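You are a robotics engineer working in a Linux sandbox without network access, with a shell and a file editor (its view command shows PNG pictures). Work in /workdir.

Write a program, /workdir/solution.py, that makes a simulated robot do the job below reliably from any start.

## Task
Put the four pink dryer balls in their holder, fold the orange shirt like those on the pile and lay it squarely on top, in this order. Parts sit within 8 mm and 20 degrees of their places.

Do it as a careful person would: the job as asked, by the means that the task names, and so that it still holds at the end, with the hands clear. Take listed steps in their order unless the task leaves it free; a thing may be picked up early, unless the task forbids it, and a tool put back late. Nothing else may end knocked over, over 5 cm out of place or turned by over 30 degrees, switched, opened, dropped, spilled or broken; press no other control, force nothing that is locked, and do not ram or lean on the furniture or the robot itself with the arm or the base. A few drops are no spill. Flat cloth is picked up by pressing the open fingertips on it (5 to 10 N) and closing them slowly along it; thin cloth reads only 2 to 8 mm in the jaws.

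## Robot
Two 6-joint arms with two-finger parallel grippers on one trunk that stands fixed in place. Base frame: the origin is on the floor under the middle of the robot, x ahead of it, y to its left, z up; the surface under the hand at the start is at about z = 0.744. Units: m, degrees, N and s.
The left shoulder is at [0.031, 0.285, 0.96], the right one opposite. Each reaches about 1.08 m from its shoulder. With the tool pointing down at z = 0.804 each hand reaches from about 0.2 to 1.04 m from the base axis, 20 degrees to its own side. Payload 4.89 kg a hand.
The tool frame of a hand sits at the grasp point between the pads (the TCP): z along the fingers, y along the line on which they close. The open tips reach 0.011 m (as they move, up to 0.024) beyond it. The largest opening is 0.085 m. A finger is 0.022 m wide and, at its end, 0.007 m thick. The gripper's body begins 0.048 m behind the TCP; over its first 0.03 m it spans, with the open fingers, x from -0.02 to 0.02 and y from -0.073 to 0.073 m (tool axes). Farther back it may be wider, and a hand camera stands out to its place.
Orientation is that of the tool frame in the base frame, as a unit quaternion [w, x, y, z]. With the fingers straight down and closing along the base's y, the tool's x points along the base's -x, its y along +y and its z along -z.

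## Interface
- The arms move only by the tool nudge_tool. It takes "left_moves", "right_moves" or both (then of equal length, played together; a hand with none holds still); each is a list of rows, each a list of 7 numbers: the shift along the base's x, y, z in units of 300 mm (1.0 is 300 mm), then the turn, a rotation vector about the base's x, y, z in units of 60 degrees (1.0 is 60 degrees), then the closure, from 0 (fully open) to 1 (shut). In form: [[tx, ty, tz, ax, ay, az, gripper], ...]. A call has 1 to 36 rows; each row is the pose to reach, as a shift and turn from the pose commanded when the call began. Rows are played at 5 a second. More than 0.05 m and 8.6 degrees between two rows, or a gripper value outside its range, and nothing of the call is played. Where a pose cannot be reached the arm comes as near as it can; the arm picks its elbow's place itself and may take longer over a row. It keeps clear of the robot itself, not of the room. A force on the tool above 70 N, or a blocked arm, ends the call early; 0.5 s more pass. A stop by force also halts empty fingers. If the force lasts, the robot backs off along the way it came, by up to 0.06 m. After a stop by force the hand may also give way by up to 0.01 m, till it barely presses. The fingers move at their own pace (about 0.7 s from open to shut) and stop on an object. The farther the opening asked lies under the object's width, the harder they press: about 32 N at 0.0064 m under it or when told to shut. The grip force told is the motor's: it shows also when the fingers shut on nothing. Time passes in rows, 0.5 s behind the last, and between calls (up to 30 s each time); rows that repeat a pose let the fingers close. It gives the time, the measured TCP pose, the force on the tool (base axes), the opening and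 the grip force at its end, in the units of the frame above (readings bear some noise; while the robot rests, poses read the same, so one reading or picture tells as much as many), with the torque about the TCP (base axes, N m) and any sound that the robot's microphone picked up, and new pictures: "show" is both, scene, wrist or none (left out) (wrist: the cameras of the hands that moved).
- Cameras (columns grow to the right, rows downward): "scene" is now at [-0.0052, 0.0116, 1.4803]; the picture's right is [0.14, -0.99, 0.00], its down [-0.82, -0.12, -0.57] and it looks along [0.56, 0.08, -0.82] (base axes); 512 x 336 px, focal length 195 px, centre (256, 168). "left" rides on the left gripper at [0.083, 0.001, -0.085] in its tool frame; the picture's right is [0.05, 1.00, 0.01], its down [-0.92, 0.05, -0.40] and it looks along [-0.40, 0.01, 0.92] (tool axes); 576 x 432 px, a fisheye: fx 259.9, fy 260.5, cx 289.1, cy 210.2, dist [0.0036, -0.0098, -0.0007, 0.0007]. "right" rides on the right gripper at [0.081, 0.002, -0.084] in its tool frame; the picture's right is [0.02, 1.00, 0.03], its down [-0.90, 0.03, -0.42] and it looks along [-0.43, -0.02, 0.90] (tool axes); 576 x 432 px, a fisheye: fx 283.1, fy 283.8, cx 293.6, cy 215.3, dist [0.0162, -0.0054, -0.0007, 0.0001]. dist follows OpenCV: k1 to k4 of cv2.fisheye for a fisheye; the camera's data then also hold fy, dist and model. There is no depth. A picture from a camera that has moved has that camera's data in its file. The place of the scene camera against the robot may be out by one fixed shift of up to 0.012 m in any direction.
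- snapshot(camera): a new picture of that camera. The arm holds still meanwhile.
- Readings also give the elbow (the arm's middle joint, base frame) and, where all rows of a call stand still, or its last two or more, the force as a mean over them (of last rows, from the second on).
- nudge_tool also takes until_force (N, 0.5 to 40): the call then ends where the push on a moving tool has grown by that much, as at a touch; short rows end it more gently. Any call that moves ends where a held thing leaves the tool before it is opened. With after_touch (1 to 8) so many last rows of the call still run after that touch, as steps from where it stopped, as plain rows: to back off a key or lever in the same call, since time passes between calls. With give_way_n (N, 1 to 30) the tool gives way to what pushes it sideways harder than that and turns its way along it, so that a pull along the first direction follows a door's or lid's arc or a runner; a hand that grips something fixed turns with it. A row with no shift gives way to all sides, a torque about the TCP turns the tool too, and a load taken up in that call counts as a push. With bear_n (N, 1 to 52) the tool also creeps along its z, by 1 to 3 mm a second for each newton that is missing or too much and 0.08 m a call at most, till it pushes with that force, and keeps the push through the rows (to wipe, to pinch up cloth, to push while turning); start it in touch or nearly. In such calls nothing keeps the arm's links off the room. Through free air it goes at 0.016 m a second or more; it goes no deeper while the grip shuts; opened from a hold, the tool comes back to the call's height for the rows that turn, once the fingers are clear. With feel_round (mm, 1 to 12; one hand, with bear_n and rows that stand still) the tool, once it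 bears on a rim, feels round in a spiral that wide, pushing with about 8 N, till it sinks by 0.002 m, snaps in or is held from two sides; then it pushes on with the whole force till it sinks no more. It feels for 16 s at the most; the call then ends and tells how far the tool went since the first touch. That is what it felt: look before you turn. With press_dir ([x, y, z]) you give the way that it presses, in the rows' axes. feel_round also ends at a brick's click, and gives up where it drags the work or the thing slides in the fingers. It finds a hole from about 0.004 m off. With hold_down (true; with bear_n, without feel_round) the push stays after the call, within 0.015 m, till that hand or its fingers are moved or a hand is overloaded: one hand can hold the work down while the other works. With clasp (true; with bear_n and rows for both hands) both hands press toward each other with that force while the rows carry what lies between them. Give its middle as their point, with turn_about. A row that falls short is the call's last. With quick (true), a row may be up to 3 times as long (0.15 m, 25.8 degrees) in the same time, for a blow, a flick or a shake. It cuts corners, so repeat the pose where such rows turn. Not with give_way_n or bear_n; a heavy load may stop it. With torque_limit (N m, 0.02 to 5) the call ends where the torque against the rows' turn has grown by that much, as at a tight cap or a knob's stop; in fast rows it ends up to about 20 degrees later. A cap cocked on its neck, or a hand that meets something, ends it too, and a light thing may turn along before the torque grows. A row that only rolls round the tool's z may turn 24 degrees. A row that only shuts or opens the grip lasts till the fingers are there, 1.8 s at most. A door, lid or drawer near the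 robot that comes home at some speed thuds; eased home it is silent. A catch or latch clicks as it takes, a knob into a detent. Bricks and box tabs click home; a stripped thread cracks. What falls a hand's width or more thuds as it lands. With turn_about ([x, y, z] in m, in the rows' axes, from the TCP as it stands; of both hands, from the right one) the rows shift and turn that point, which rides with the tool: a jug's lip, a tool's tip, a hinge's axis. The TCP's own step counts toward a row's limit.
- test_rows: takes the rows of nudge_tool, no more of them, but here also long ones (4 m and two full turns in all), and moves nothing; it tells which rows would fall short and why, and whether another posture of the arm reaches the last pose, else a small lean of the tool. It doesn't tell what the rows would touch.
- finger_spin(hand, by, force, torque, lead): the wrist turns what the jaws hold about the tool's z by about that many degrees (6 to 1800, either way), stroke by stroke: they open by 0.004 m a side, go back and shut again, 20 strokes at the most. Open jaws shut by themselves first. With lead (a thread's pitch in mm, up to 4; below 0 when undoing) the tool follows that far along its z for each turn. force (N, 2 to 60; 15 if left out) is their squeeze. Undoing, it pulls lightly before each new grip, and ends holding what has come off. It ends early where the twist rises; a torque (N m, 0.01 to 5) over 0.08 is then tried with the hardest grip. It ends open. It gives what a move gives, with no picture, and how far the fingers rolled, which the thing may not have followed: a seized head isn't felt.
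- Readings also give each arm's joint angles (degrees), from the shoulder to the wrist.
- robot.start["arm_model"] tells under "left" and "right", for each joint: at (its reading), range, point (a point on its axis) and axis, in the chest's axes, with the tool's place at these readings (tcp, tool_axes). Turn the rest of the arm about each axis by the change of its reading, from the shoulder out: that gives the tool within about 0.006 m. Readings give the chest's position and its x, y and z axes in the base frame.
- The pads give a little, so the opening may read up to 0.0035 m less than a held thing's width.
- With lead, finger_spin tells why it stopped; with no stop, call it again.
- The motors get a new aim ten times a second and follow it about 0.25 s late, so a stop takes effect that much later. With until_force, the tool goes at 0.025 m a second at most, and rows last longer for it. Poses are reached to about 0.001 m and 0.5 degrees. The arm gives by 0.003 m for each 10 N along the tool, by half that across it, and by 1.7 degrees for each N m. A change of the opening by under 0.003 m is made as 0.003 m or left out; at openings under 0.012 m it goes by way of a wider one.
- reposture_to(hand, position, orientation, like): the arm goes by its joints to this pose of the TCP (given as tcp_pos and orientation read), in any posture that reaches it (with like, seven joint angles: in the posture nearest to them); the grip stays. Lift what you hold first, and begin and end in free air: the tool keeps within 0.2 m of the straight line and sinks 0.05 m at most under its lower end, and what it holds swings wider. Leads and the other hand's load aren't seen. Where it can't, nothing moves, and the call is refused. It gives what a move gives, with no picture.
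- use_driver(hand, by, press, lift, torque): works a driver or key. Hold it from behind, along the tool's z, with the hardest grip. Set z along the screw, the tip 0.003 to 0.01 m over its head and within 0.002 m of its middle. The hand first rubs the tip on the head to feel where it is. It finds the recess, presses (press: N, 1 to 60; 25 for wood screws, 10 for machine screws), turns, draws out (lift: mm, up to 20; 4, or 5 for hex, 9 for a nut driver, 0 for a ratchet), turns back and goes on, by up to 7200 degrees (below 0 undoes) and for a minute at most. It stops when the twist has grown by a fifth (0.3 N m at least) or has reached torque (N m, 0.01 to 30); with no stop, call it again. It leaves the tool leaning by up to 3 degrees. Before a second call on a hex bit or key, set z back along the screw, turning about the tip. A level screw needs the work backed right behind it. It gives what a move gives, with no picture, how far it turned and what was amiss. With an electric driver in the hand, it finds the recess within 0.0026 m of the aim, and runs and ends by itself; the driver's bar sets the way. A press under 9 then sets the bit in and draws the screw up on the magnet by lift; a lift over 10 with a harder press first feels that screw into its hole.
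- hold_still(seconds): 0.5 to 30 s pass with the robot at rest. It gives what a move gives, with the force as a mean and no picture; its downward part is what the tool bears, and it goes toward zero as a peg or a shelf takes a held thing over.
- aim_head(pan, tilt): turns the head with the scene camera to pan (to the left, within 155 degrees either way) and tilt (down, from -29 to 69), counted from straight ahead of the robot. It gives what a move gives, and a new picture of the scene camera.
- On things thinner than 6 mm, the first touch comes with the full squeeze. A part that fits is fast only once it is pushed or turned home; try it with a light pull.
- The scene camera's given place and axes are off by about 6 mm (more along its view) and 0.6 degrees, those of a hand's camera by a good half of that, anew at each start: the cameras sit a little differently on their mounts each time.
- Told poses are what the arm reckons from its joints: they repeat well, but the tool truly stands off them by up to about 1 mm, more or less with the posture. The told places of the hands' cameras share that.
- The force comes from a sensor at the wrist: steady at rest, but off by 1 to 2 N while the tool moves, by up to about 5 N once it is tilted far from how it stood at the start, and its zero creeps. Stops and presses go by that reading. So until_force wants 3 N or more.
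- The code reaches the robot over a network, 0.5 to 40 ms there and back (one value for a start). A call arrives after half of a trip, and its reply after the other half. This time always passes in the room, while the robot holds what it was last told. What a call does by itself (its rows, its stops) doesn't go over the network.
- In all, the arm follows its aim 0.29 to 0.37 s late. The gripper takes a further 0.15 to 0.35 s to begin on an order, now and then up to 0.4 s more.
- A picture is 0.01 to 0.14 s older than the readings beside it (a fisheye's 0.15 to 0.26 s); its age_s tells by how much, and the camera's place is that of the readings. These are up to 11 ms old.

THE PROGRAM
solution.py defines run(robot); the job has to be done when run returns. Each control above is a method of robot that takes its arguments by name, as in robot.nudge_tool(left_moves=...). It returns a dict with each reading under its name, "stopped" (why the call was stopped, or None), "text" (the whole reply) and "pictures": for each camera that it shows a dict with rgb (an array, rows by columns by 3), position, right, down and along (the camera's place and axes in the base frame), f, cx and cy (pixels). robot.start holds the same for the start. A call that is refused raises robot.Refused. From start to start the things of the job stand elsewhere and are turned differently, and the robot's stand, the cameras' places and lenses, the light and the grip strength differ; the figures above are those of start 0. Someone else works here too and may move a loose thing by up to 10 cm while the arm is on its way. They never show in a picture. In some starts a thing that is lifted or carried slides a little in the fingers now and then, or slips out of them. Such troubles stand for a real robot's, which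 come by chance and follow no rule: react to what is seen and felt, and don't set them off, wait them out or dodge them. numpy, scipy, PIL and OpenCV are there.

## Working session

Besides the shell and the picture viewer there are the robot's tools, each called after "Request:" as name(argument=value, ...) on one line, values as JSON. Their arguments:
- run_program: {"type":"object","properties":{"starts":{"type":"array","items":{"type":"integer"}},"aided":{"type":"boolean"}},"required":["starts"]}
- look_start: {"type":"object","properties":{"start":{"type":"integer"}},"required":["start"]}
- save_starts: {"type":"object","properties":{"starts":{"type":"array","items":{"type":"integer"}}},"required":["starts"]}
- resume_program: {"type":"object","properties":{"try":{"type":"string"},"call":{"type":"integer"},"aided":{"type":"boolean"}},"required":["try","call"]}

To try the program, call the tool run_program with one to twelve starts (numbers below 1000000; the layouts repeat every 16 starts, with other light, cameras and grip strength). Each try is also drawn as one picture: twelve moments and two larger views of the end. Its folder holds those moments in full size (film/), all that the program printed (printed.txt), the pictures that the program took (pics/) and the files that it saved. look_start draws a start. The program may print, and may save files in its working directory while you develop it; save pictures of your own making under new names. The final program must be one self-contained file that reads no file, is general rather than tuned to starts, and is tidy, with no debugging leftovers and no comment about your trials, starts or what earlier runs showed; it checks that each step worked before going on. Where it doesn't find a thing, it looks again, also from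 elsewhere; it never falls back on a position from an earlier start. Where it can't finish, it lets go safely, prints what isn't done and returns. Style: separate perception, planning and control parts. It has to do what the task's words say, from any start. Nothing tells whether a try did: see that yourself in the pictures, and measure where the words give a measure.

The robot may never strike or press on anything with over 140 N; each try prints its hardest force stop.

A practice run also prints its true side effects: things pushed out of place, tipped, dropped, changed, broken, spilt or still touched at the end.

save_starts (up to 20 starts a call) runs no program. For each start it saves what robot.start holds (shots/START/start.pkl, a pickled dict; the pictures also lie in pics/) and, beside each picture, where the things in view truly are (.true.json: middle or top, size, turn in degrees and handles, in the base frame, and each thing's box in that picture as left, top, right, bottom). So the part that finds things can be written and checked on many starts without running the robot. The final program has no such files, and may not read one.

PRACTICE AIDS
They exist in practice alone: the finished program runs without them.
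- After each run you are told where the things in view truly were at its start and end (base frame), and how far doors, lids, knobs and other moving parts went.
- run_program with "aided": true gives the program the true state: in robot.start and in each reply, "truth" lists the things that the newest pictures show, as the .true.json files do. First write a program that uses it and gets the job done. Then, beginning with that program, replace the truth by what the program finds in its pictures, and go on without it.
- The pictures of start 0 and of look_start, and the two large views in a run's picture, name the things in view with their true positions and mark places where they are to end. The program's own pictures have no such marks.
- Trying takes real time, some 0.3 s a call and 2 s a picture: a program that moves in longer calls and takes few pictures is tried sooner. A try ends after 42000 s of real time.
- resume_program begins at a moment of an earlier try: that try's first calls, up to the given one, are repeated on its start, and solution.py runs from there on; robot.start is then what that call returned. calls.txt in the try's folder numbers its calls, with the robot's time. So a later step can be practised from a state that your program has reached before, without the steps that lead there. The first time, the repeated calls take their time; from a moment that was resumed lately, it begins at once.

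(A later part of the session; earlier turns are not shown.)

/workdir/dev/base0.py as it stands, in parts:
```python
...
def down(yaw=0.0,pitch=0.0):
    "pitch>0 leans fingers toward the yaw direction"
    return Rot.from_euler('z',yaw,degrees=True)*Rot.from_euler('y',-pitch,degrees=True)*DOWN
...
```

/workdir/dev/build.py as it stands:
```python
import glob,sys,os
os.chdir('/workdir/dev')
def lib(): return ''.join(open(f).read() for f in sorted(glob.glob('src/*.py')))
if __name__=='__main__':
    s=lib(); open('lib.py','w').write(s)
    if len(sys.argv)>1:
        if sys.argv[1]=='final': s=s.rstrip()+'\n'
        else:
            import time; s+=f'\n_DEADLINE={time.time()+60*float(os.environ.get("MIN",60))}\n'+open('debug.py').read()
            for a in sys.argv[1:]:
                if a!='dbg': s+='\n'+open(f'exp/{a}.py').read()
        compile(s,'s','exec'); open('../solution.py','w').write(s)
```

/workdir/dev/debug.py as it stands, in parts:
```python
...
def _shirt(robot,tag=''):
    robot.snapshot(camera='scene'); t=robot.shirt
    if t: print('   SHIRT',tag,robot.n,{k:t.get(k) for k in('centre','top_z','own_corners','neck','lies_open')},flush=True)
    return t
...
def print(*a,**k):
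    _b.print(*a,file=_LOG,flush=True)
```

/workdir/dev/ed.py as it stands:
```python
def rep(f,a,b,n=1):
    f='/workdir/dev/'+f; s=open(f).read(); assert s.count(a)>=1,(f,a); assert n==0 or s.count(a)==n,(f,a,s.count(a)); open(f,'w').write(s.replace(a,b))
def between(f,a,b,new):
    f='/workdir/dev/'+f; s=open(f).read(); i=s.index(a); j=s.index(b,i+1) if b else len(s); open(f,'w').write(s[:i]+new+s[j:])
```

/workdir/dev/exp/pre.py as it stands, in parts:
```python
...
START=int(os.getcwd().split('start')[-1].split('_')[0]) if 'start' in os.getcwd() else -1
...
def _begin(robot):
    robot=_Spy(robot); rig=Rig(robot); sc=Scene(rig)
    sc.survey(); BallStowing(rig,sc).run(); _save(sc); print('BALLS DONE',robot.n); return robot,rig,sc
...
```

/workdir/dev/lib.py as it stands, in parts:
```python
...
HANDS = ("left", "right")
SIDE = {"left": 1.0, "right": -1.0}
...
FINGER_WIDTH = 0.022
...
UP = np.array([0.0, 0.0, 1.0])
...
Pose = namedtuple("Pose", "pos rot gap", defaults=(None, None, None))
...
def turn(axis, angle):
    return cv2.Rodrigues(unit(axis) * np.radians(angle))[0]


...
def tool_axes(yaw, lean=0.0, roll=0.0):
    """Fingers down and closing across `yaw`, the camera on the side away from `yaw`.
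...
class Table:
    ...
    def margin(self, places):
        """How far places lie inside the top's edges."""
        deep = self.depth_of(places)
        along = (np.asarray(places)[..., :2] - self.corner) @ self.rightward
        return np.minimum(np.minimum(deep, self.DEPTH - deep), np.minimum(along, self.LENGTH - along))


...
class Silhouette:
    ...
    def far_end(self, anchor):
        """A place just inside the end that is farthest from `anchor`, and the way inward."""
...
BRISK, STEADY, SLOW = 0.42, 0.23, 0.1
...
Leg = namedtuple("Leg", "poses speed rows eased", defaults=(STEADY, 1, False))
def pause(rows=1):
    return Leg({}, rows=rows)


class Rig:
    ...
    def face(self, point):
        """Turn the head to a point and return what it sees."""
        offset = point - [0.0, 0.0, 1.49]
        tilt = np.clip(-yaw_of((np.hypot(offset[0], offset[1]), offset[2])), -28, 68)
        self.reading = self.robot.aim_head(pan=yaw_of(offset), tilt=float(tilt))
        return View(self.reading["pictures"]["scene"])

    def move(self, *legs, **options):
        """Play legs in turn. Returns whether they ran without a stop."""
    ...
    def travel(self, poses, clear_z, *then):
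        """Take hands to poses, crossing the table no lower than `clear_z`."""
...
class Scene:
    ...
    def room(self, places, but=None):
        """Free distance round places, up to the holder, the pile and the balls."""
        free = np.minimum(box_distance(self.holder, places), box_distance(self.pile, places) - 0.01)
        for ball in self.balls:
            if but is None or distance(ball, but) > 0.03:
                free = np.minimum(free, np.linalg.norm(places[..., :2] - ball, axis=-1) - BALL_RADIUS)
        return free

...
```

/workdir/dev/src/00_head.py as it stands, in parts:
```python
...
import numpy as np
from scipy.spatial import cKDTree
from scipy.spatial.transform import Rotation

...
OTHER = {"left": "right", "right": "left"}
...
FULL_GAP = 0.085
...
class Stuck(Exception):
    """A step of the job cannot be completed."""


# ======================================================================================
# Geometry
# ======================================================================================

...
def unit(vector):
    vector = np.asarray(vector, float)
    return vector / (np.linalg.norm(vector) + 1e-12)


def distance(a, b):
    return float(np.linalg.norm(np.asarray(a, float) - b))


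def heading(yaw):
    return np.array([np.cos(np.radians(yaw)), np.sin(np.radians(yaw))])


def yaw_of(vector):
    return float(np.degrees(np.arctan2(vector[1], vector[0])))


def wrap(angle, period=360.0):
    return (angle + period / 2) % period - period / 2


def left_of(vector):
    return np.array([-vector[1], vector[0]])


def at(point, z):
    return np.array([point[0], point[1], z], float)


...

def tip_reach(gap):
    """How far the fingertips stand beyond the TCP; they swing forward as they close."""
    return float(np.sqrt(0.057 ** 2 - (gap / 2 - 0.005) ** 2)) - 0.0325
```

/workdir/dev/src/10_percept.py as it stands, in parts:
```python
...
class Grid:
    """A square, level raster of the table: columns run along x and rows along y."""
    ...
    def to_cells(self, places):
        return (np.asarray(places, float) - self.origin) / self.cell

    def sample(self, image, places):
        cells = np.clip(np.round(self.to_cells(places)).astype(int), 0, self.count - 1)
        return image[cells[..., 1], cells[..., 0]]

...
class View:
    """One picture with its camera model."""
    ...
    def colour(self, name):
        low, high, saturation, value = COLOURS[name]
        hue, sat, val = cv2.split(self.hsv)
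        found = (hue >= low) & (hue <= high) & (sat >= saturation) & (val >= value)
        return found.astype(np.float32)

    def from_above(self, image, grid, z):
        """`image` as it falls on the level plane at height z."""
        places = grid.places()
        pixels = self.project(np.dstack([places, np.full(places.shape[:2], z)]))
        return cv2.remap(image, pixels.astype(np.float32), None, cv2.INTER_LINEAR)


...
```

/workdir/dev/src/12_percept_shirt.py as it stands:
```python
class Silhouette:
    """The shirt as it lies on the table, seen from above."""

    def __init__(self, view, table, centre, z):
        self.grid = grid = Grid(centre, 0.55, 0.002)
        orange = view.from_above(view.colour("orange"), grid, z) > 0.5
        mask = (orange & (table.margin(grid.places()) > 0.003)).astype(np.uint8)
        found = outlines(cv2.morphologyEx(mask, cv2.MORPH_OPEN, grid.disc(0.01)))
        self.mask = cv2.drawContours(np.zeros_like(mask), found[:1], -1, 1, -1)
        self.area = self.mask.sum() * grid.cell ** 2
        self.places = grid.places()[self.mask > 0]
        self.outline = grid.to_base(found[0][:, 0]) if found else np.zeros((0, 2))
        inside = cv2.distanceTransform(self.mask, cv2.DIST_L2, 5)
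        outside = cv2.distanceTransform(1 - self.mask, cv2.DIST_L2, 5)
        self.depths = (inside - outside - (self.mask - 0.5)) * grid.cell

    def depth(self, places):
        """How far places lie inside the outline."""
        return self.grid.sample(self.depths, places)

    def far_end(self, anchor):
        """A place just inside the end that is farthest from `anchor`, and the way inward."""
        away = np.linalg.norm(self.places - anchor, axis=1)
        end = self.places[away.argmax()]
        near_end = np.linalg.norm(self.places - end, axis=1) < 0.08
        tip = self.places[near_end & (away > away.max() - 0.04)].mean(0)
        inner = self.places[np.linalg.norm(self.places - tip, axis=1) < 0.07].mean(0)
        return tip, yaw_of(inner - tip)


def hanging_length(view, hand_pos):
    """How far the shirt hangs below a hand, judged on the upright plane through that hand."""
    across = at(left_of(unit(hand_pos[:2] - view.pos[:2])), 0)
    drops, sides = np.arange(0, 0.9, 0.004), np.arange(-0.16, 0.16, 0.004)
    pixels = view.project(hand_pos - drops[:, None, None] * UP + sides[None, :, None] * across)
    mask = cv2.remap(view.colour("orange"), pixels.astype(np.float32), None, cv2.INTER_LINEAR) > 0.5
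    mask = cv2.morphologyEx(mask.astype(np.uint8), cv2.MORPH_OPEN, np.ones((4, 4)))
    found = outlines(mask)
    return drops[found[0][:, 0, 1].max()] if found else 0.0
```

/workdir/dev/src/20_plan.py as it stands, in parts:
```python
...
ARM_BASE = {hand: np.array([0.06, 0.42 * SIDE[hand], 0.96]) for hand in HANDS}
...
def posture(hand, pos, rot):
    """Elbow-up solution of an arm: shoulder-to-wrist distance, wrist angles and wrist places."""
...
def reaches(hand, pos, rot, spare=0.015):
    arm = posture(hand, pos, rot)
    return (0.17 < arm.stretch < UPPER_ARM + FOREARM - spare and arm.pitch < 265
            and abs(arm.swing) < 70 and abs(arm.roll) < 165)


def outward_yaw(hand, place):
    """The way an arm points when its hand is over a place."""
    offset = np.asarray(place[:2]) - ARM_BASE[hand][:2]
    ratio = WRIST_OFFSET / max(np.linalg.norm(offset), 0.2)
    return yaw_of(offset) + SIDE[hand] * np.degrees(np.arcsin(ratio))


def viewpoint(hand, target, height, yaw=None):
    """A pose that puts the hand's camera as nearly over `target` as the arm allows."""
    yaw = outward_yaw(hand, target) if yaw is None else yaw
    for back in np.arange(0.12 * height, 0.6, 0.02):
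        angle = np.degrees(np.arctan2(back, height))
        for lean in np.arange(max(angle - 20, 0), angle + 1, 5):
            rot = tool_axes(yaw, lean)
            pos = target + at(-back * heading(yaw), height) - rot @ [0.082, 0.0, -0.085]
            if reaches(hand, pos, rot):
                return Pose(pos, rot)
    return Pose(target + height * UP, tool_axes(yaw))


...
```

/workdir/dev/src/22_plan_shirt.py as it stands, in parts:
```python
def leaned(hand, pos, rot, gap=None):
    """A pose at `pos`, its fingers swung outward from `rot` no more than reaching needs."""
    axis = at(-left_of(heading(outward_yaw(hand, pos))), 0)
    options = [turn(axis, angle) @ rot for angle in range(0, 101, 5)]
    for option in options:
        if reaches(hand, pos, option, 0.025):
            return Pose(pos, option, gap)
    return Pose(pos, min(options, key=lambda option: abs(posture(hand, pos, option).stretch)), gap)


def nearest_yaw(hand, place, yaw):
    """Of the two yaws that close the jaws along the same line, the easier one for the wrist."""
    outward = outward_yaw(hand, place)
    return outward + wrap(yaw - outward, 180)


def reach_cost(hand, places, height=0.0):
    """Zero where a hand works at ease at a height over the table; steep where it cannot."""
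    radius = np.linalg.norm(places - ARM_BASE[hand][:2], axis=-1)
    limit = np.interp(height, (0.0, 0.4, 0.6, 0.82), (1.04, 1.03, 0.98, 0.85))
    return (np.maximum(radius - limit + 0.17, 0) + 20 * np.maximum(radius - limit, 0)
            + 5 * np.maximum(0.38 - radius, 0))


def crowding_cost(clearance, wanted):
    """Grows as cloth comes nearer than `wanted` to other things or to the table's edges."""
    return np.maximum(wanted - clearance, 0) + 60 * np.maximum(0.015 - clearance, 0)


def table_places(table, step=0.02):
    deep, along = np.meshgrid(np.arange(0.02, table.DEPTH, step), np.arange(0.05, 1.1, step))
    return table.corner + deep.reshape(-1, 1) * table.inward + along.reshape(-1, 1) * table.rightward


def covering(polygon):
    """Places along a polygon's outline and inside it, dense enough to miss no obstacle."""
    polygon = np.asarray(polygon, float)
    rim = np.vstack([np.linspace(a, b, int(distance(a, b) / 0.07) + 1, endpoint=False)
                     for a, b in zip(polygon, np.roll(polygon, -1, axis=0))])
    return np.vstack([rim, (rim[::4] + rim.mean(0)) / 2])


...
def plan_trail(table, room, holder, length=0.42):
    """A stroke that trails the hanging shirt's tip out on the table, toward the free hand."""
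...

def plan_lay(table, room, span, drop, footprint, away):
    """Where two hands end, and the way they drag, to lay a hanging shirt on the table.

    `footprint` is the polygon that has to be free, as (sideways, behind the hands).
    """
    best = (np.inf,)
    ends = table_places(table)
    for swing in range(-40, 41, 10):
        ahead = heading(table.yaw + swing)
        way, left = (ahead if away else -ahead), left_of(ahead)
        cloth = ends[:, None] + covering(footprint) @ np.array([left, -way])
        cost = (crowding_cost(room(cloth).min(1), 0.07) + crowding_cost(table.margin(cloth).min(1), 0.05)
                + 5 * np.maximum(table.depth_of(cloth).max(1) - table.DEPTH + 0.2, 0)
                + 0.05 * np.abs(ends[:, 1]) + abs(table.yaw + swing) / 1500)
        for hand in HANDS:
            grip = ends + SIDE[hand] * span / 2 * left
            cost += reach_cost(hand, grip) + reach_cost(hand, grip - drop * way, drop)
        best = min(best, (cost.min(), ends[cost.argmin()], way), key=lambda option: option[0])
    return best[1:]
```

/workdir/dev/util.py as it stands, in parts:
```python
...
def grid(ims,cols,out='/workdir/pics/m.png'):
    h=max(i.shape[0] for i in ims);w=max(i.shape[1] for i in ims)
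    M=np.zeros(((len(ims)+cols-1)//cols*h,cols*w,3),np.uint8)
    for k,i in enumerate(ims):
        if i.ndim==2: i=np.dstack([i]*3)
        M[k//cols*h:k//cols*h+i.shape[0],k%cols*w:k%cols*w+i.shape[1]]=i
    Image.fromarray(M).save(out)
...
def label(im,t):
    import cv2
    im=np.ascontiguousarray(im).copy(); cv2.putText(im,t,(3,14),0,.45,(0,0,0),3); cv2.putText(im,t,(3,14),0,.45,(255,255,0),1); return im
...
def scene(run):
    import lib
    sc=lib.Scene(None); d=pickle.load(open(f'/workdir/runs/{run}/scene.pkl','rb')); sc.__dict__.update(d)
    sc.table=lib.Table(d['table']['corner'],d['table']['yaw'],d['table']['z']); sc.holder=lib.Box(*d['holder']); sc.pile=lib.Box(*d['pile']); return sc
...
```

```bash
cd /workdir/dev; python3 - <<'E'
from ed import *
rep('src/00_head.py','from scipy.spatial import cKDTree\n','from scipy.ndimage import map_coordinates\nfrom scipy.optimize import least_squares\n')
rep('src/00_head.py','''def at(point, z):''','''def mirrored(half):
    """A symmetric outline from the corners of its one half."""
    half = np.array(half, float)
    return np.vstack([half, half[::-1] * [-1, 1]])


def along(corners, step):
    """Evenly spread places on the line through some corners."""
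    corners = np.asarray(corners, float)
    return np.vstack([np.linspace(a, b, int(distance(a, b) / step) + 1, endpoint=False)
                      for a, b in zip(corners, corners[1:])] + [corners[-1:]])


def at(point, z):''')
rep('src/00_head.py','''def tip_reach(gap):''','''class Frame(namedtuple("Frame", "origin yaw")):
    """Level axes: u runs to the left of `yaw`, v along it."""

    @property
    def axes(self):
        return np.array([left_of(heading(self.yaw)), heading(self.yaw)])

    def to_base(self, points):
        return self.origin + np.asarray(points, float) @ self.axes

    def to_local(self, places):
        return (np.asarray(places, float)[..., :2] - self.origin) @ self.axes.T


def tip_reach(gap):''')
rep('src/10_percept.py','''        return found.astype(np.float32)
''','''        if name == "orange":
            found |= (self.rgb[..., 0] > 248) & (hue > 15) & (hue < 66) & (sat > 0.22)
        return found.astype(np.float32)
''')
rep('src/12_percept_shirt.py','''        return self.grid.sample(self.depths, places)
''','''        cells = self.grid.to_cells(np.atleast_2d(places))
        return map_coordinates(self.depths, [cells[..., 1], cells[..., 0]], order=1, mode="nearest")

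    def outermost(self, way, inset, near=None, radius=np.inf):
        """The place farthest along `way` of those that lie `inset` inside the outline."""
        places = self.places[self.depth(self.places) >= inset]
        merit = places @ unit(way)
        if near is not None:
            merit -= 10 * np.maximum(np.linalg.norm(places - near, axis=1) - radius, 0)
        return places[merit > merit.max() - 0.002].mean(0)

    def fit(self, edges, frame):
        """Shift and turn `frame` till `edges` lie on the outline; also tells the share that does."""
        def misses(state):
            return self.depth(Frame(state[:2], state[2]).to_base(edges))

        found = least_squares(misses, [*frame.origin, frame.yaw], loss="cauchy", f_scale=0.005,
                              x_scale=[0.01, 0.01, 4.0])
        return Frame(found.x[:2], wrap(found.x[2])), np.mean(np.abs(found.fun) < 0.01)
''')
rep('src/12_percept_shirt.py','''class Silhouette:''','''# The shirt's own axes: u runs across it from its middle, v from the armpits toward the hem.
ARMPIT = np.array([0.157, 0.0])
HEM_CORNER = np.array([0.135, 0.195])


class Silhouette:''')
rep('src/12_percept_shirt.py','''def hanging_length''','''def find_body(shape):
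    """The shirt's axes, by its hem and the two sides above it, and how well those match."""
    edges = along(mirrored([0.7 * ARMPIT + 0.3 * HEM_CORNER, HEM_CORNER]), 0.01)
    guesses = []
    for index in range(0, len(shape.outline), 4):
        yaw = yaw_of(left_of(shape.outline[index] - shape.outline[index - 70]))
        guesses.append(Frame(shape.outline[index - 35] - HEM_CORNER[1] * heading(yaw), yaw))
    guesses.sort(key=lambda frame: np.minimum(np.abs(shape.depth(frame.to_base(edges))), 0.025).sum())
    return max((shape.fit(edges, frame) for frame in guesses[:3]), key=lambda found: found[1])


def hanging_length''')
E
python3 build.py; cat > t1.py <<'E'
import sys,cv2,time; from util import *; from lib import *
ims=[]
for s in (0,1,2,4,5,6,9,11,13,14,15):
    r=f'006_start{s}'; sc=scene(r)
    f=[f for f in pk(r) if 'scene' not in f and pv(f)['who'].startswith('view<run')][0]
    d=pv(f); v=View(d['pic']); t0=time.time(); S=Silhouette(v,sc.table,v.pos[:2],sc.z+.003); F,q=find_body(S); dt=time.time()-t0
    G=Grid(F.to_base([0,.08]),0.25,0.0013); im=v.from_above(v.rgb,G,sc.z+.003)
    cv2.polylines(im,[G.to_cells(F.to_base(mirrored([ARMPIT,HEM_CORNER]))).round().astype(int)],False,(0,0,255))
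    for sd in (1,-1):
        p=S.outermost(np.array([sd,1])@F.axes,0.012,F.to_base(HEM_CORNER*[sd,1]),0.06); cv2.circle(im,tuple(G.to_cells(p).round().astype(int).tolist()),3,(0,255,0))
    ims.append(label(up(im)[60:-60],f'{s} q={q:.2f} {dt:.2f}s'))
grid(ims,4)
E
python3 t1.py
```

```text
(no output)
```

View /workdir/pics/m.png

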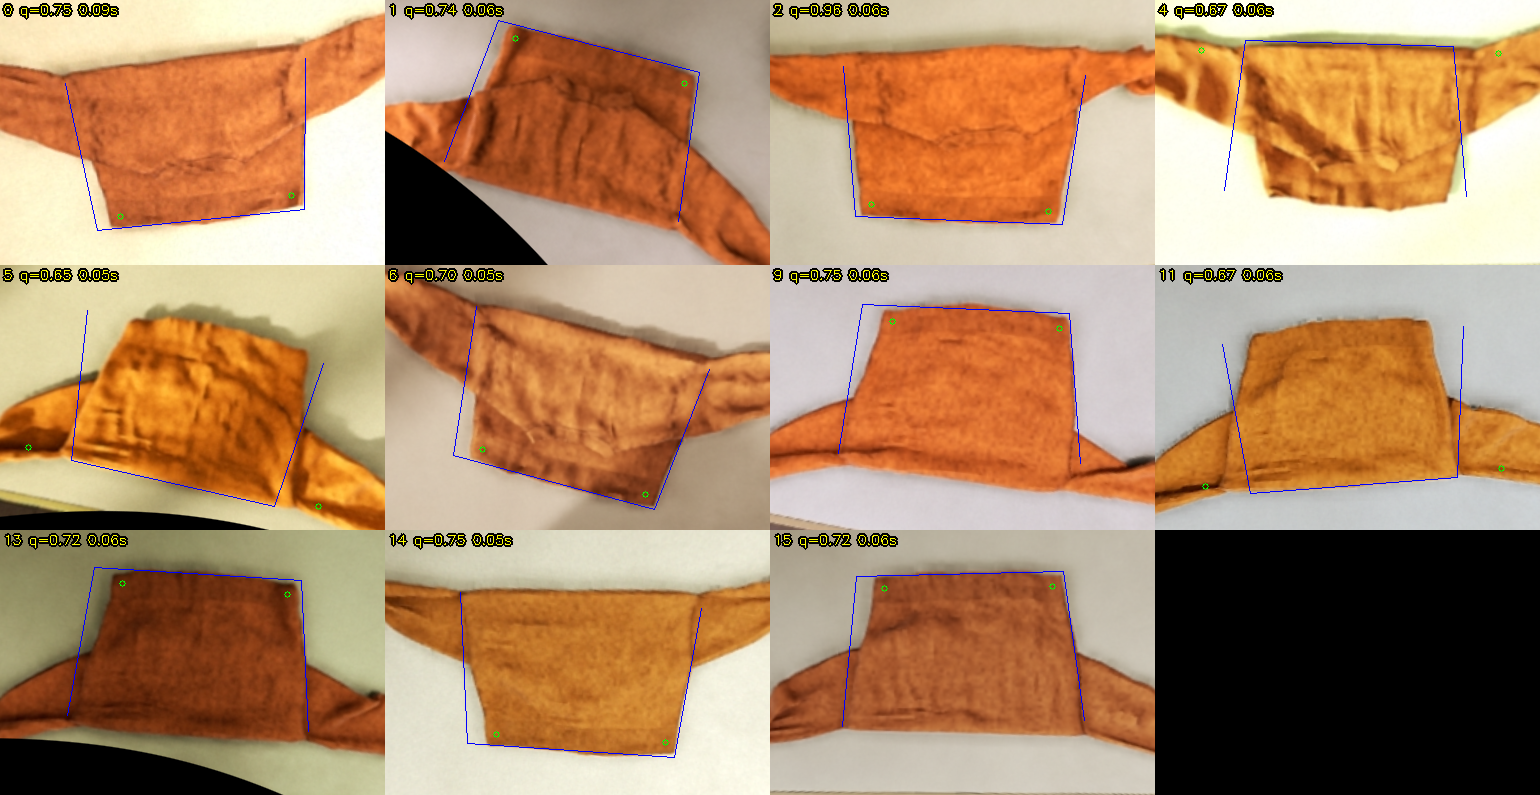

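```bash
cd /workdir/dev; python3 - <<'E'
from ed import *
between('src/00_head.py','class Frame(','def tip_reach','''class Frame(namedtuple("Frame", "origin yaw scale", defaults=(1.0,))):
    """Level axes: u runs to the left of `yaw`, v along it."""

    @property
    def axes(self):
        return np.array([left_of(heading(self.yaw)), heading(self.yaw)])

    def to_base(self, points):
        return self.origin + self.scale * np.asarray(points, float) @ self.axes

    def to_local(self, places):
        return (np.asarray(places, float)[..., :2] - self.origin) @ self.axes.T / self.scale


''')
between('src/12_percept_shirt.py','    def fit(','    def far_end','''    def fit(self, edges, frame):
        """Adjust `frame` till `edges` lie on the outline; also tells the share of them that does."""
        def misses(state):
            return np.append(self.depth(Frame(state[:2], *state[2:]).to_base(edges)), 0.06 * (state[3] - 1))

        found = least_squares(misses, [*frame.origin, frame.yaw, frame.scale], loss="cauchy",
                              f_scale=0.005, x_scale=[0.01, 0.01, 4.0, 0.05])
        return Frame(found.x[:2], wrap(found.x[2]), found.x[3]), np.mean(np.abs(found.fun) < 0.01)

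''')
rep('src/12_percept_shirt.py','''HEM_CORNER = np.array([0.135, 0.195])''','''WAIST = np.array([0.135, 0.105])
HEM_CORNER = np.array([0.123, 0.195])''')
between('src/12_percept_shirt.py','def find_body','def hanging_length','''def find_hem(shape, yaw):
    """The shirt's axes, by a hem that lies roughly toward `yaw`; None if there is no such hem."""
    edges = along(mirrored([WAIST, HEM_CORNER]), 0.01)
    guesses = []
    for index in range(0, len(shape.outline) if shape.area > 0.02 else 0, 4):
        facing = yaw_of(left_of(shape.outline[index] - shape.outline[index - 70]))
        if abs(wrap(facing - yaw)) < 50:
            guesses.append(Frame(shape.outline[index - 35] - HEM_CORNER[1] * heading(facing), facing))
    guesses.sort(key=lambda frame: np.minimum(np.abs(shape.depth(frame.to_base(edges))), 0.025).sum())
    fits = [shape.fit(edges, frame) for frame in guesses[:3]]
    fits = [(share, frame) for frame, share in fits if share > 0.75 and 0.85 < frame.scale < 1.12]
    return max(fits, key=lambda fit: fit[0])[1] if fits else None


''')
E
python3 build.py; sed -i 's/F,q=find_body(S)/F=find_hem(S,0 if s%2 else 180); q=F.scale/; s/mirrored(\[ARMPIT,HEM/mirrored([ARMPIT,WAIST,HEM/' t1.py; python3 t1.py
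```

```text
(no output)
```

View /workdir/pics/m.png

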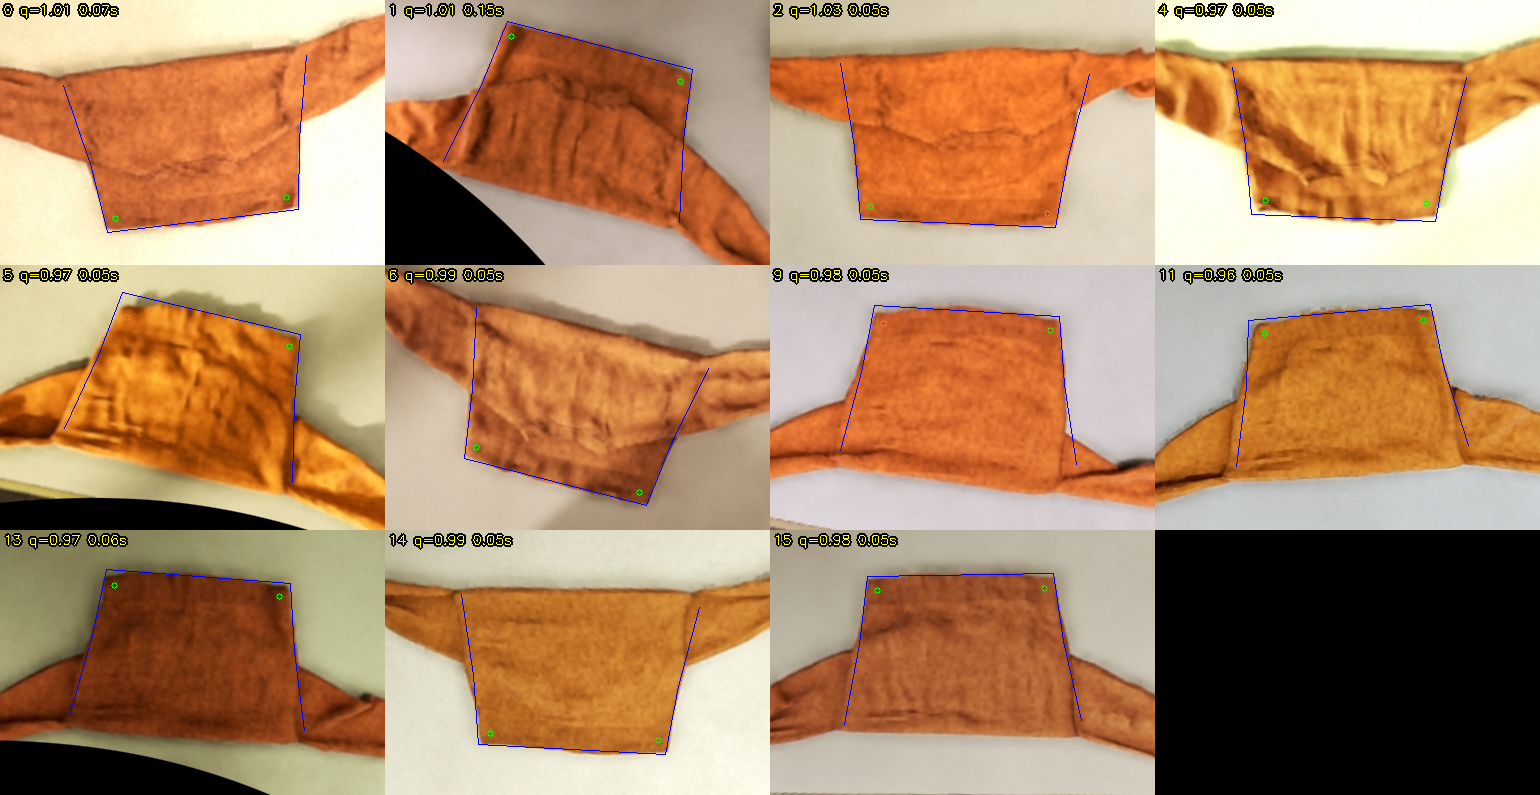

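```bash
cd /workdir/dev; python3 - <<'E'
from ed import *
between('src/22_plan_shirt.py','def leaned','def nearest_yaw','''def leaned(hand, tips, rot, gap=0.0):
    """A pose with the fingertips at `tips`, swung outward from `rot` no more than reaching needs."""
    axis = at(-left_of(heading(outward_yaw(hand, tips))), 0)
    options = []
    for angle in range(0, 101, 5):
        options.append(tips_pose(tips, turn(axis, angle) @ rot, gap))
        if reaches(hand, *options[-1][:2], 0.02):
            return options[-1]
    return min(options, key=lambda pose: abs(posture(hand, *pose[:2]).stretch))


def tips_pose(tips, rot, gap):
    """The pose that has the lowest edge of the fingertips at the height of `tips`."""
    return Pose(tips + FINGER_WIDTH / 2 * abs(rot[2, 0]) * UP - tip_reach(gap) * rot[:, 2], rot, gap)


def level_jaws(hand, tips, yaw, gap):
    """A pose whose jaws close level, as nearly across `yaw` as reaching allows."""
    outward = outward_yaw(hand, tips)
    for share in (0.0, 0.25, 0.5, 0.75, 1.0):
        for lean in range(0, 41, 5):
            pose = tips_pose(tips, tool_axes(yaw + share * wrap(outward - yaw), lean), gap)
            if reaches(hand, *pose[:2]):
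                return pose
    return pose


''')
between('src/22_plan_shirt.py','def covering','Trail =','''def covering(outline):
    """Places along an outline and inside it, dense enough to miss no obstacle."""
    rim = along([*outline, outline[0]], 0.07)
    return np.vstack([rim, (rim[::4] + rim.mean(0)) / 2])


''')
between('src/22_plan_shirt.py','def plan_lay',None,'''def plan_frame(table, room, lying, swept, grips):
    """The best axes for the shirt on the table, with its hem away from the robot.

    In those axes the outline `lying` has to be on the table and `swept` clear of other things;
    `grips` are the left hand's (u, v, height), which the right hand mirrors.
    """
    origins, options = table_places(table), []
    for swing in range(-40, 41, 8):
        frame = Frame(origins[:, None], table.yaw + swing)
        cost = (crowding_cost(room(frame.to_base(covering(swept))).min(1), 0.05)
                + crowding_cost(table.margin(frame.to_base(lying)).min(1), 0.04)
                + 0.05 * np.abs(origins[:, 1]) + abs(frame.yaw) / 1500)
        for hand in HANDS:
            for u, v, height in grips:
                cost += reach_cost(hand, frame.to_base([SIDE[hand] * u, v])[:, 0], height)
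        options.append((cost.min(), Frame(origins[cost.argmin()], frame.yaw)))
    print('COST', min(o[0] for o in options))
    return min(options, key=lambda option: option[0])[1]


''')
rep('src/20_plan.py','''def viewpoint(hand, target, height, yaw=None):''','''def viewpoint(hand, target, height, yaw=None, slant=0.12):''')
rep('src/20_plan.py','np.arange(0.12 * height, 0.6, 0.02)','np.arange(slant * height, 0.6, 0.02)')
E
python3 build.py; cat > t2.py <<'E'
import glob,time; from util import *; from lib import *
for L in range(16):
    r=[x for x in (f'006_start{L}',f'005_start{L}') if glob.glob(f'../runs/{x}/scene.pkl')][0]
    sc=scene(r); T=sc.table
    f=lambda p:np.round([(p-T.corner)@T.rightward,(p-T.corner)@T.inward],2)
    tr=plan_trail(T,sc.room,'left'); print(L,'trail',round(tr.cost,2),f(tr.start),f(tr.end))
    for ly,sw,gr in [(mirrored([(.25,0),(.14,.21)]),mirrored([(.43,-.03),(.43,.16),(.2,.34)]),[(.38,0,0),(.38,.3,.33),(.11,.18,0)]),
      (mirrored([(.2,-.23),(.14,.21)]),mirrored([(.26,-.3),(.26,0),(.18,.22)]),[(.11,.185,0),(.11,-.3,.48)])]:
        F=plan_frame(T,sc.room,ly,sw,gr); print('    ',f(F.origin),round(F.yaw-T.yaw),[[round(distance(ARM_BASE[h][:2],F.to_base([SIDE[h]*u,v])),2) for h in HANDS] for u,v,_ in gr])
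E
python3 t2.py | paste - - - - - | sed 's/COST \(.....\)[0-9]*/c\1/g'
```

```text
0 trail 0.0 [0.69 0.24] [0.27 0.24]	c0.013	     [0.41 0.14] -8 [[0.4, 0.39], [0.68, 0.64], [0.54, 0.71]]	c0.013	     [0.53 0.42] -16 [[0.87, 0.86], [0.39, 0.57]]
1 trail 0.9 [0.55 0.12] [0.13 0.12]	c0.230	     [0.63 0.2 ] 40 [[0.66, 0.64], [0.9, 0.9], [0.98, 0.7]]	c1.340	     [0.45 0.32] 40 [[1.09, 0.9], [0.78, 0.42]]
2 trail 0.01 [0.61 0.2 ] [0.19 0.2 ]	c0.008	     [0.45 0.1 ] -8 [[0.46, 0.49], [0.75, 0.77], [0.63, 0.79]]	c0.049	     [0.61 0.28] -8 [[0.87, 0.9], [0.43, 0.49]]
3 trail 0.01 [0.73 0.28] [0.31 0.28]	c0.019	     [0.41 0.08] -8 [[0.46, 0.53], [0.7, 0.75], [0.5, 0.85]]	c0.030	     [0.63 0.34] -32 [[0.85, 0.86], [0.38, 0.7]]
4 trail 0.07 [0.59 0.14] [0.17 0.14]	c0.012	     [0.43 0.04] 0 [[0.52, 0.56], [0.81, 0.84], [0.67, 0.86]]	c0.179	     [0.59 0.26] 0 [[0.93, 0.98], [0.48, 0.56]]
5 trail 0.13 [0.57 0.14] [0.15 0.14]	c0.099	     [0.35 0.02] 0 [[0.64, 0.55], [0.92, 0.8], [0.75, 0.87]]	c0.245	     [0.51 0.26] 0 [[1.01, 0.96], [0.53, 0.59]]
6 trail 0.0 [0.73 0.28] [0.31 0.28]	c0.014	     [0.43 0.22] 0 [[0.49, 0.51], [0.76, 0.76], [0.6, 0.82]]	c0.024	     [0.55 0.42] -24 [[0.87, 0.83], [0.39, 0.66]]
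7 trail 0.0 [0.71 0.2 ] [0.29 0.2 ]	c0.013	     [0.41 0.1 ] -8 [[0.4, 0.45], [0.67, 0.7], [0.51, 0.77]]	c0.015	     [0.61 0.36] -24 [[0.87, 0.85], [0.38, 0.58]]
8 trail 0.05 [0.55 0.16] [0.16 0.3 ]	c0.003	     [0.43 0.2 ] 8 [[0.53, 0.55], [0.83, 0.85], [0.76, 0.81]]	c0.005	     [0.45 0.28] 0 [[0.87, 0.84], [0.41, 0.48]]
9 trail 0.09 [0.61 0.14] [0.19 0.14]	c0.032	     [0.49 0.06] 8 [[0.58, 0.57], [0.87, 0.85], [0.75, 0.86]]	c0.180	     [0.63 0.26] 0 [[0.98, 0.92], [0.51, 0.54]]
10 trail 0.01 [0.61 0.2 ] [0.19 0.2 ]	c0.012	     [0.43 0.04] 0 [[0.41, 0.48], [0.7, 0.75], [0.57, 0.78]]	c0.031	     [0.61 0.26] 0 [[0.83, 0.88], [0.42, 0.47]]
11 trail 0.05 [0.59 0.16] [0.17 0.16]	c0.012	     [0.49 0.06] 0 [[0.56, 0.52], [0.85, 0.79], [0.71, 0.82]]	c0.131	     [0.65 0.26] 0 [[0.95, 0.91], [0.5, 0.51]]
12 trail 0.05 [0.65 0.16] [0.23 0.16]	c0.033	     [0.49 0.06] -8 [[0.48, 0.58], [0.77, 0.86], [0.64, 0.87]]	c0.187	     [0.65 0.26] 0 [[0.87, 1.03], [0.46, 0.57]]
13 trail 0.04 [0.59 0.16] [0.17 0.16]	c0.008	     [0.43 0.12] 8 [[0.53, 0.5], [0.83, 0.79], [0.72, 0.79]]	c0.034	     [0.45 0.26] 0 [[0.88, 0.87], [0.41, 0.55]]
14 trail 0.04 [0.67 0.16] [0.25 0.16]	c0.021	     [0.47 0.04] 0 [[0.54, 0.56], [0.82, 0.82], [0.66, 0.88]]	c0.141	     [0.65 0.26] 0 [[0.9, 0.96], [0.44, 0.57]]
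15 trail 0.13 [0.77 0.14] [0.35 0.14]	c0.224	     [0.45 0.02] 0 [[0.61, 0.67], [0.85, 0.89], [0.63, 0.99]]	c0.241	     [0.63 0.28] -8 [[0.89, 1.03], [0.41, 0.75]]
```

```bash
cd /workdir/dev; cat > src/45_shirt.py <<'E'
class ClothHandling:
    """Pinching, carrying, releasing and looking at the shirt on the table."""

    def __init__(self, rig, scene):
        self.rig, self.scene = rig, scene
        self.yaws = {}

    def aside(self, hand):
        return Pose(np.array([0.42, 0.58 * SIDE[hand], self.scene.z + 0.3]), tool_axes(0), FULL_GAP)

    def holds(self, hand):
        return self.rig.aim[hand].gap == 0 and self.rig.gap(hand) > 0.0012

    def check_hold(self, *hands):
        if not all(self.holds(hand) for hand in hands):
            raise Setback("the shirt is not in the fingers")

    def view(self, centre, height=0.46):
        """Look down on a place with the nearer hand, the other one out of the way."""
        scene = self.scene
        hand = nearer_hand(centre)
        over = viewpoint(hand, at(centre, scene.z), height, scene.table.yaw / 2, 0.22)._replace(gap=FULL_GAP)
        self.rig.travel({hand: over, OTHER[hand]: self.aside(OTHER[hand])}, scene.z + 0.12, pause(2))
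        return self.rig.look(hand)

    def silhouette(self, centre, height=0.46):
        return Silhouette(self.view(centre, height), self.scene.table, centre, self.scene.z + 0.004)

    def pinch(self, spots, gap=0.04):
        """Press the open fingertips on the cloth at (place, yaw) and shut them along it."""
        z = self.scene.z
        rots = {hand: level_jaws(hand, at(place, z), nearest_yaw(hand, place, yaw), gap).rot
                for hand, (place, yaw) in spots.items()}

        def poses(height, opening):
            return {hand: tips_pose(at(spots[hand][0], z + height), rots[hand], opening) for hand in spots}

        idle = {hand: self.aside(hand) for hand in HANDS if not self.holds(hand)}
        self.rig.travel({**idle, **poses(0.035, gap)}, z + 0.12, Leg(poses(0.0005, gap), 0.07), pause(1),
                        Leg(poses(0.001, 0.0), rows=3))
        self.yaws.update({hand: yaw_of(rot[:, 1]) - 90 for hand, rot in rots.items()})
        self.check_hold(*spots)

    def held(self, hand, place, height, swing=0.0):
        """The pose that brings what a hand pinches over a place, turned by `swing`."""
        return leaned(hand, at(place, self.scene.z + height), tool_axes(self.yaws[hand] + swing))

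    def release(self, hands, gap=0.04, rows=1):
        aim = self.rig.aim
        opened = {hand: Pose(aim[hand].pos + (tip_reach(0) - tip_reach(gap)) * aim[hand].rot[:, 2], gap=gap)
                  for hand in hands}
        self.rig.move(Leg(opened, rows=rows), pause(1),
                      Leg({hand: Pose(aim[hand].pos - 0.04 * aim[hand].rot[:, 2] + 0.02 * UP) for hand in hands}))


class Unfolding(ClothHandling):
    """Turns the crumpled shirt into one that lies flat."""

    CUFF_TO_CUFF = 0.76

    def grab_heap(self, hand):
        rig, scene = self.rig, self.scene
        self.yaws[hand] = outward_yaw(hand, scene.heap)
        low = level_jaws(hand, at(scene.heap, scene.z + 0.028), self.yaws[hand], 0.05)
        rig.travel({hand: low._replace(pos=low.pos + 0.06 * UP), OTHER[hand]: self.aside(OTHER[hand])},
                   scene.clear_z, Leg({hand: low}, SLOW), Leg({hand: Pose(gap=0.0)}))

    def hang(self, trail, height):
        """Lift the shirt over the start of the trail and return how far it hangs down."""
        rig, holder = self.rig, trail.holder
        self.yaws[holder] = outward_yaw(holder, trail.start)
        rig.move(Leg({holder: self.held(holder, (rig.aim[holder].pos[:2] + trail.start) / 2, 0.38),
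                      OTHER[holder]: self.aside(OTHER[holder])}, BRISK),
                 Leg({holder: self.held(holder, trail.start, height - 0.08)}, BRISK),
                 Leg({holder: self.held(holder, trail.start, height)}), pause(2))
        self.check_hold(holder)
        length = hanging_length(rig.look("scene"), at(trail.start, self.scene.z + height))
        print('LENGTH', length)
        return self.CUFF_TO_CUFF if length > 0.6 else length

    def take_lowest_point(self, trail, length, taker):
        """Trail the hanging shirt's tip out on the table and pinch it with `taker`."""
        rig, scene, holder = self.rig, self.scene, trail.holder
        if taker == holder:
            low = self.held(holder, trail.end, 0.07)
        else:
            low = self.held(holder, 0.85 * trail.end + 0.15 * trail.start, length - 0.24)
        rig.move(Leg({holder: self.held(holder, trail.start, length + 0.02)}, BRISK),
                 Leg({holder: low}, 0.35, eased=True))
        if taker == holder:
            self.release([holder], 0.07)
        spot = 0.8 * trail.start + 0.2 * trail.end
        watch = viewpoint(taker, at(spot if taker == holder else trail.start, scene.z), 0.27, scene.table.yaw)
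        rig.move(Leg({taker: watch._replace(gap=FULL_GAP)}, BRISK), pause(1))
        shape = Silhouette(rig.look(taker), scene.table, spot, scene.z + 0.006)
        tip, yaw = shape.far_end(trail.end + 0.6 * unit(trail.end - trail.start))
        self.pinch({taker: (tip, yaw)}, 0.06)

    def pair(self, frame):
        """A function that gives both hands' poses for what they hold, at (u, v) and its mirror."""
        swing = wrap(frame.yaw + 90 - yaw_of(self.rig.aim["left"].pos - self.rig.aim["right"].pos))
        return lambda u, v, height: {hand: self.held(hand, frame.to_base([SIDE[hand] * u, v]), height, swing)
                                     for hand in HANDS}

    def lay_by_cuffs(self):
        rig, scene = self.rig, self.scene
        frame = plan_frame(scene.table, scene.room, mirrored([(0.25, 0), (0.14, 0.21)]),
                           mirrored([(0.43, -0.03), (0.43, 0.16), (0.2, 0.34)]),
                           [(0.38, 0, 0), (0.38, 0.3, 0.33), (0.11, 0.18, 0)])
        both = self.pair(frame)
        rig.move(Leg({hand: Pose(at(rig.aim[hand].pos, max(rig.aim[hand].pos[2], scene.z + 0.2))) for hand in HANDS}, 0.3),
                 Leg(both(0.31, 0.2, 0.31), 0.3))
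        rig.move(Leg(both(0.39, 0.2, 0.31), 0.025), until_force=3)
        self.check_hold(*HANDS)
        half = distance(rig.aim["left"].pos, rig.aim["right"].pos) / 2 - 0.008
        print('SPAN', 2 * half)
        rig.move(Leg(both(half, 0.3, 0.26)), pause(2), Leg(both(half, 0.07, 0.04)),
                 Leg(both(half, 0, 0.012), 0.15))
        self.release(HANDS)
        return frame


E
python3 - <<'E'
from ed import *
rep('src/00_head.py','''    """A step of the job cannot be completed."""
''','''    """A step of the job cannot be completed."""


class Setback(Stuck):
    """A step with the shirt went wrong in a way that a new attempt can mend."""
''')
rep('src/22_plan_shirt.py','''def reach_cost''','''def nearer_hand(*places):
    return min(HANDS, key=lambda hand: max(distance(ARM_BASE[hand][:2], place[:2]) for place in places))


def reach_cost''')
E
cat > exp/e5.py <<'E'
VAR={0:'AZ',2:'AC',3:'C',4:'C',5:'B',6:'AZ',7:'AC',8:'AZ',9:'C',10:'CZ',13:'B',15:'CZ'}.get(START,'C')
def run(robot):
    try: _run(robot)
    except Stuck as e: print('STUCK',e)
def _run(robot):
    robot,rig,sc=_begin(robot)
    U=Unfolding(rig,sc)
    tr=plan_trail(sc.table,sc.room,'left')
    rig.face(at(tr.start,sc.z+0.2))
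    U.grab_heap(tr.holder); height=0.6
    for i in range(3):
        L=U.hang(tr,height); height=0.8
        U.take_lowest_point(tr,L,OTHER[tr.holder] if L>0.64 else tr.holder)
        if L>0.64: break
    F=U.lay_by_cuffs()
    S=U.silhouette(F.to_base([0,.1]),0.4); F=find_hem(S,F.yaw)
    if F is None: raise Stuck('no hem')
    corner=lambda S,F,sd,ins=0.012: S.outermost(np.array([sd,1])@F.axes,ins,F.to_base(HEM_CORNER*[sd,1]),0.06)
    P={h:corner(S,F,SIDE[h])-0.004*SIDE[h]*F.axes[0] for h in HANDS}
    gap=0.04 if START%2 else 0.03
    U.pinch({h:(P[h],F.yaw) for h in HANDS},gap)
    half=distance(P['left'],P['right'])/2-gap/2+0.006
    w=0.42 if VAR[0]=='A' else 0.26
    G=plan_frame(sc.table,sc.room,mirrored([(.2,-.23),(.14,.21)]),mirrored([(.26,-.3),(w,0),(.18,.22)]),[(.11,.185,0),(.11,-.3,.48)])
    both=U.pair(F._replace(scale=1)); a=both(half,0.17,0.1); b=both(half,0.14,0.42)
    both=U.pair(G)
    rig.move(Leg(a),Leg(b,0.3),Leg(both(half,-0.1,0.52)),Leg(both(half,-0.3,0.5)),pause(3))
    _shirt(robot,'hemhang')
    rig.move(Leg(both(half,-0.3,0.46)),Leg(both(half,0.12,0.04)),Leg(both(half,0.175,0.012),0.15),Leg(both(half,0.185,0.002),SLOW))
    U.release(HANDS,gap,3)
    def look(F,h=0.46):
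        S=U.silhouette(F.to_base([0,-0.02]),h); _shirt(robot,'look'); return S
    S=look(G); F=find_hem(S,G.yaw)
    if F is None: raise Stuck('no hem')
    U.view(F.to_base([0,-.12]),0.22)
    def cuff(S,F,sd):
        loc=F.to_local(S.places); d=np.linalg.norm(loc-[0,0.1],axis=1)*(loc[:,0]*sd>0.03)
        end=S.places[d.argmax()]; ne=np.linalg.norm(S.places-end,axis=1)<0.08
        tip=S.places[ne&(d>d.max()-0.045)].mean(0); inner=S.places[np.linalg.norm(S.places-tip,axis=1)<0.07].mean(0)
        return tip,yaw_of(tip-inner)
    if VAR[0]=='B':
        P={h:S.outermost(-F.axes[1],0.012,F.to_base([SIDE[h]*0.115,-0.115]),0.012) for h in HANDS}
        U.pinch({h:(P[h],F.yaw) for h in HANDS},gap)
        half=distance(P['left'],P['right'])/2-gap/2+0.006
        both=U.pair(F._replace(scale=1))
        rig.move(Leg(both(half,-0.1,0.1)),Leg(both(half,0.05,0.36)),Leg(both(half,0.17,0.38)),pause(3))
        _shirt(robot,'shhang')
        rig.move(Leg(both(half,0.17,0.34)),Leg(both(half,-0.13,0.04)),Leg(both(half,-0.185,0.012),0.15),Leg(both(half,-0.195,0.002),SLOW))
        U.release(HANDS,gap,3); look(F); return
    if VAR[0]=='A':
        C={h:cuff(S,F,SIDE[h]) for h in HANDS}
        U.pinch({h:(C[h][0],C[h][1]) for h in HANDS},0.04)
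        def both(u,v,z,sw): return {h:U.held(h,F.to_base([SIDE[h]*u,v]),z,SIDE[h]*sw) for h in HANDS}
        sw=-60 if START in(0,2,8) else 100
        rig.move(Leg(both(0.19,-0.12,0.12,0)),Leg(both(0.22,0,0.16,sw*.6)),Leg(both(0.32,0.02,0.07,sw)),Leg(both(0.36,0.03,0.015,sw),SLOW),Leg(both(0.355,0.03,0.003,sw),SLOW))
        U.release(HANDS,0.04,3)
        S=look(F); F=find_hem(S,F.yaw) or F
    for sd in (1,-1):
        T=lambda u,v:F.to_base([sd*u,v])
        tip,yaw=cuff(S,F,sd)
        if VAR[-1]=='Z':
            mid=tip-0.12*heading(yaw); mid=S.places[np.linalg.norm(S.places-mid,axis=1)<0.04].mean(0)
            h=nearer_hand(mid,T(-.06,0)); U.pinch({h:(mid,yaw+90)},0.04)
            sw=0 if VAR[0]=='A' else -sd*60
            path=[(*np.abs(F.to_local(mid))*[1,-1]-[.02,0],0.05,0),(0.13,-0.04,0.12,sw*.6),(0.04,-0.03,0.125,sw),(-0.03,-0.03,0.07,sw),(-0.055,-0.03,0.015,sw)]
        else:
            h=nearer_hand(tip,T(-.16,0)); U.pinch({h:(tip,yaw)},0.04)
            sw=-sd*70 if VAR[0]=='A' else 0
            u0,v0=F.to_local(tip)*[sd,1]
            path=[(.8*u0+.02,.75*v0,0.1,0),(0.09,-0.02,0.21,0),(-0.07,0.01,0.17,sw*.3),(-0.16,0.02,0.04,sw*.5),(-0.1,0.06,0.07,sw),(-0.02,0.12,0.015,sw)]
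        rig.move(*[Leg({h:U.held(h,T(u,v),z,s)}) for u,v,z,s in path]); U.release([h],0.035)
        S=look(F,0.42)
    for sd in (1,-1):
        T=lambda u,v:F.to_base([sd*u,v])
        p=corner(S,F,sd,0.01); h=nearer_hand(p); U.pinch({h:(p,F.yaw)},0.03)
        rig.move(*[Leg({h:U.held(h,T(u,v),z)},SLOW) for u,v,z in [(0.095,0.18,0.025),(0.06,0.175,0.03),(0.035,0.175,0.01)]]); U.release([h],0.025)
        S=look(F,0.36)
    loc=F.to_local(S.places)
    P={h:S.outermost(np.array([SIDE[h],-1])@F.axes,0.015,F.to_base([SIDE[h]*0.07,-0.13]),0.03) for h in HANDS}
    rots={h:tool_axes(F.yaw-90*SIDE[h],22) for h in HANDS}
    poses=lambda z,g:{h:tips_pose(at(P[h],sc.z+z),rots[h],g) for h in HANDS}
    rig.travel(poses(0.04,0.04),sc.z+.12,Leg(poses(0.0015,0.04),0.07),pause(1),Leg(poses(0.0015,0),rows=3))
    half=distance(P['left'],P['right'])/2
    both=lambda v,z:{h:leaned(h,at(F.to_base([SIDE[h]*half/F.scale,v]),sc.z+z),rots[h]) for h in HANDS}
    rig.move(*[Leg(both(v,z),0.18) for v,z in [(-0.11,0.05),(-0.05,0.115),(0.02,0.135),(0.1,0.11),(0.145,0.055),(0.16,0.02)]])
    U.release(HANDS,0.035); U.view(F.to_base([0,.1]),0.28); _shirt(robot,'packet')
E
MIN=50 python3 build.py pre e5
```

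```text
(no output)
```

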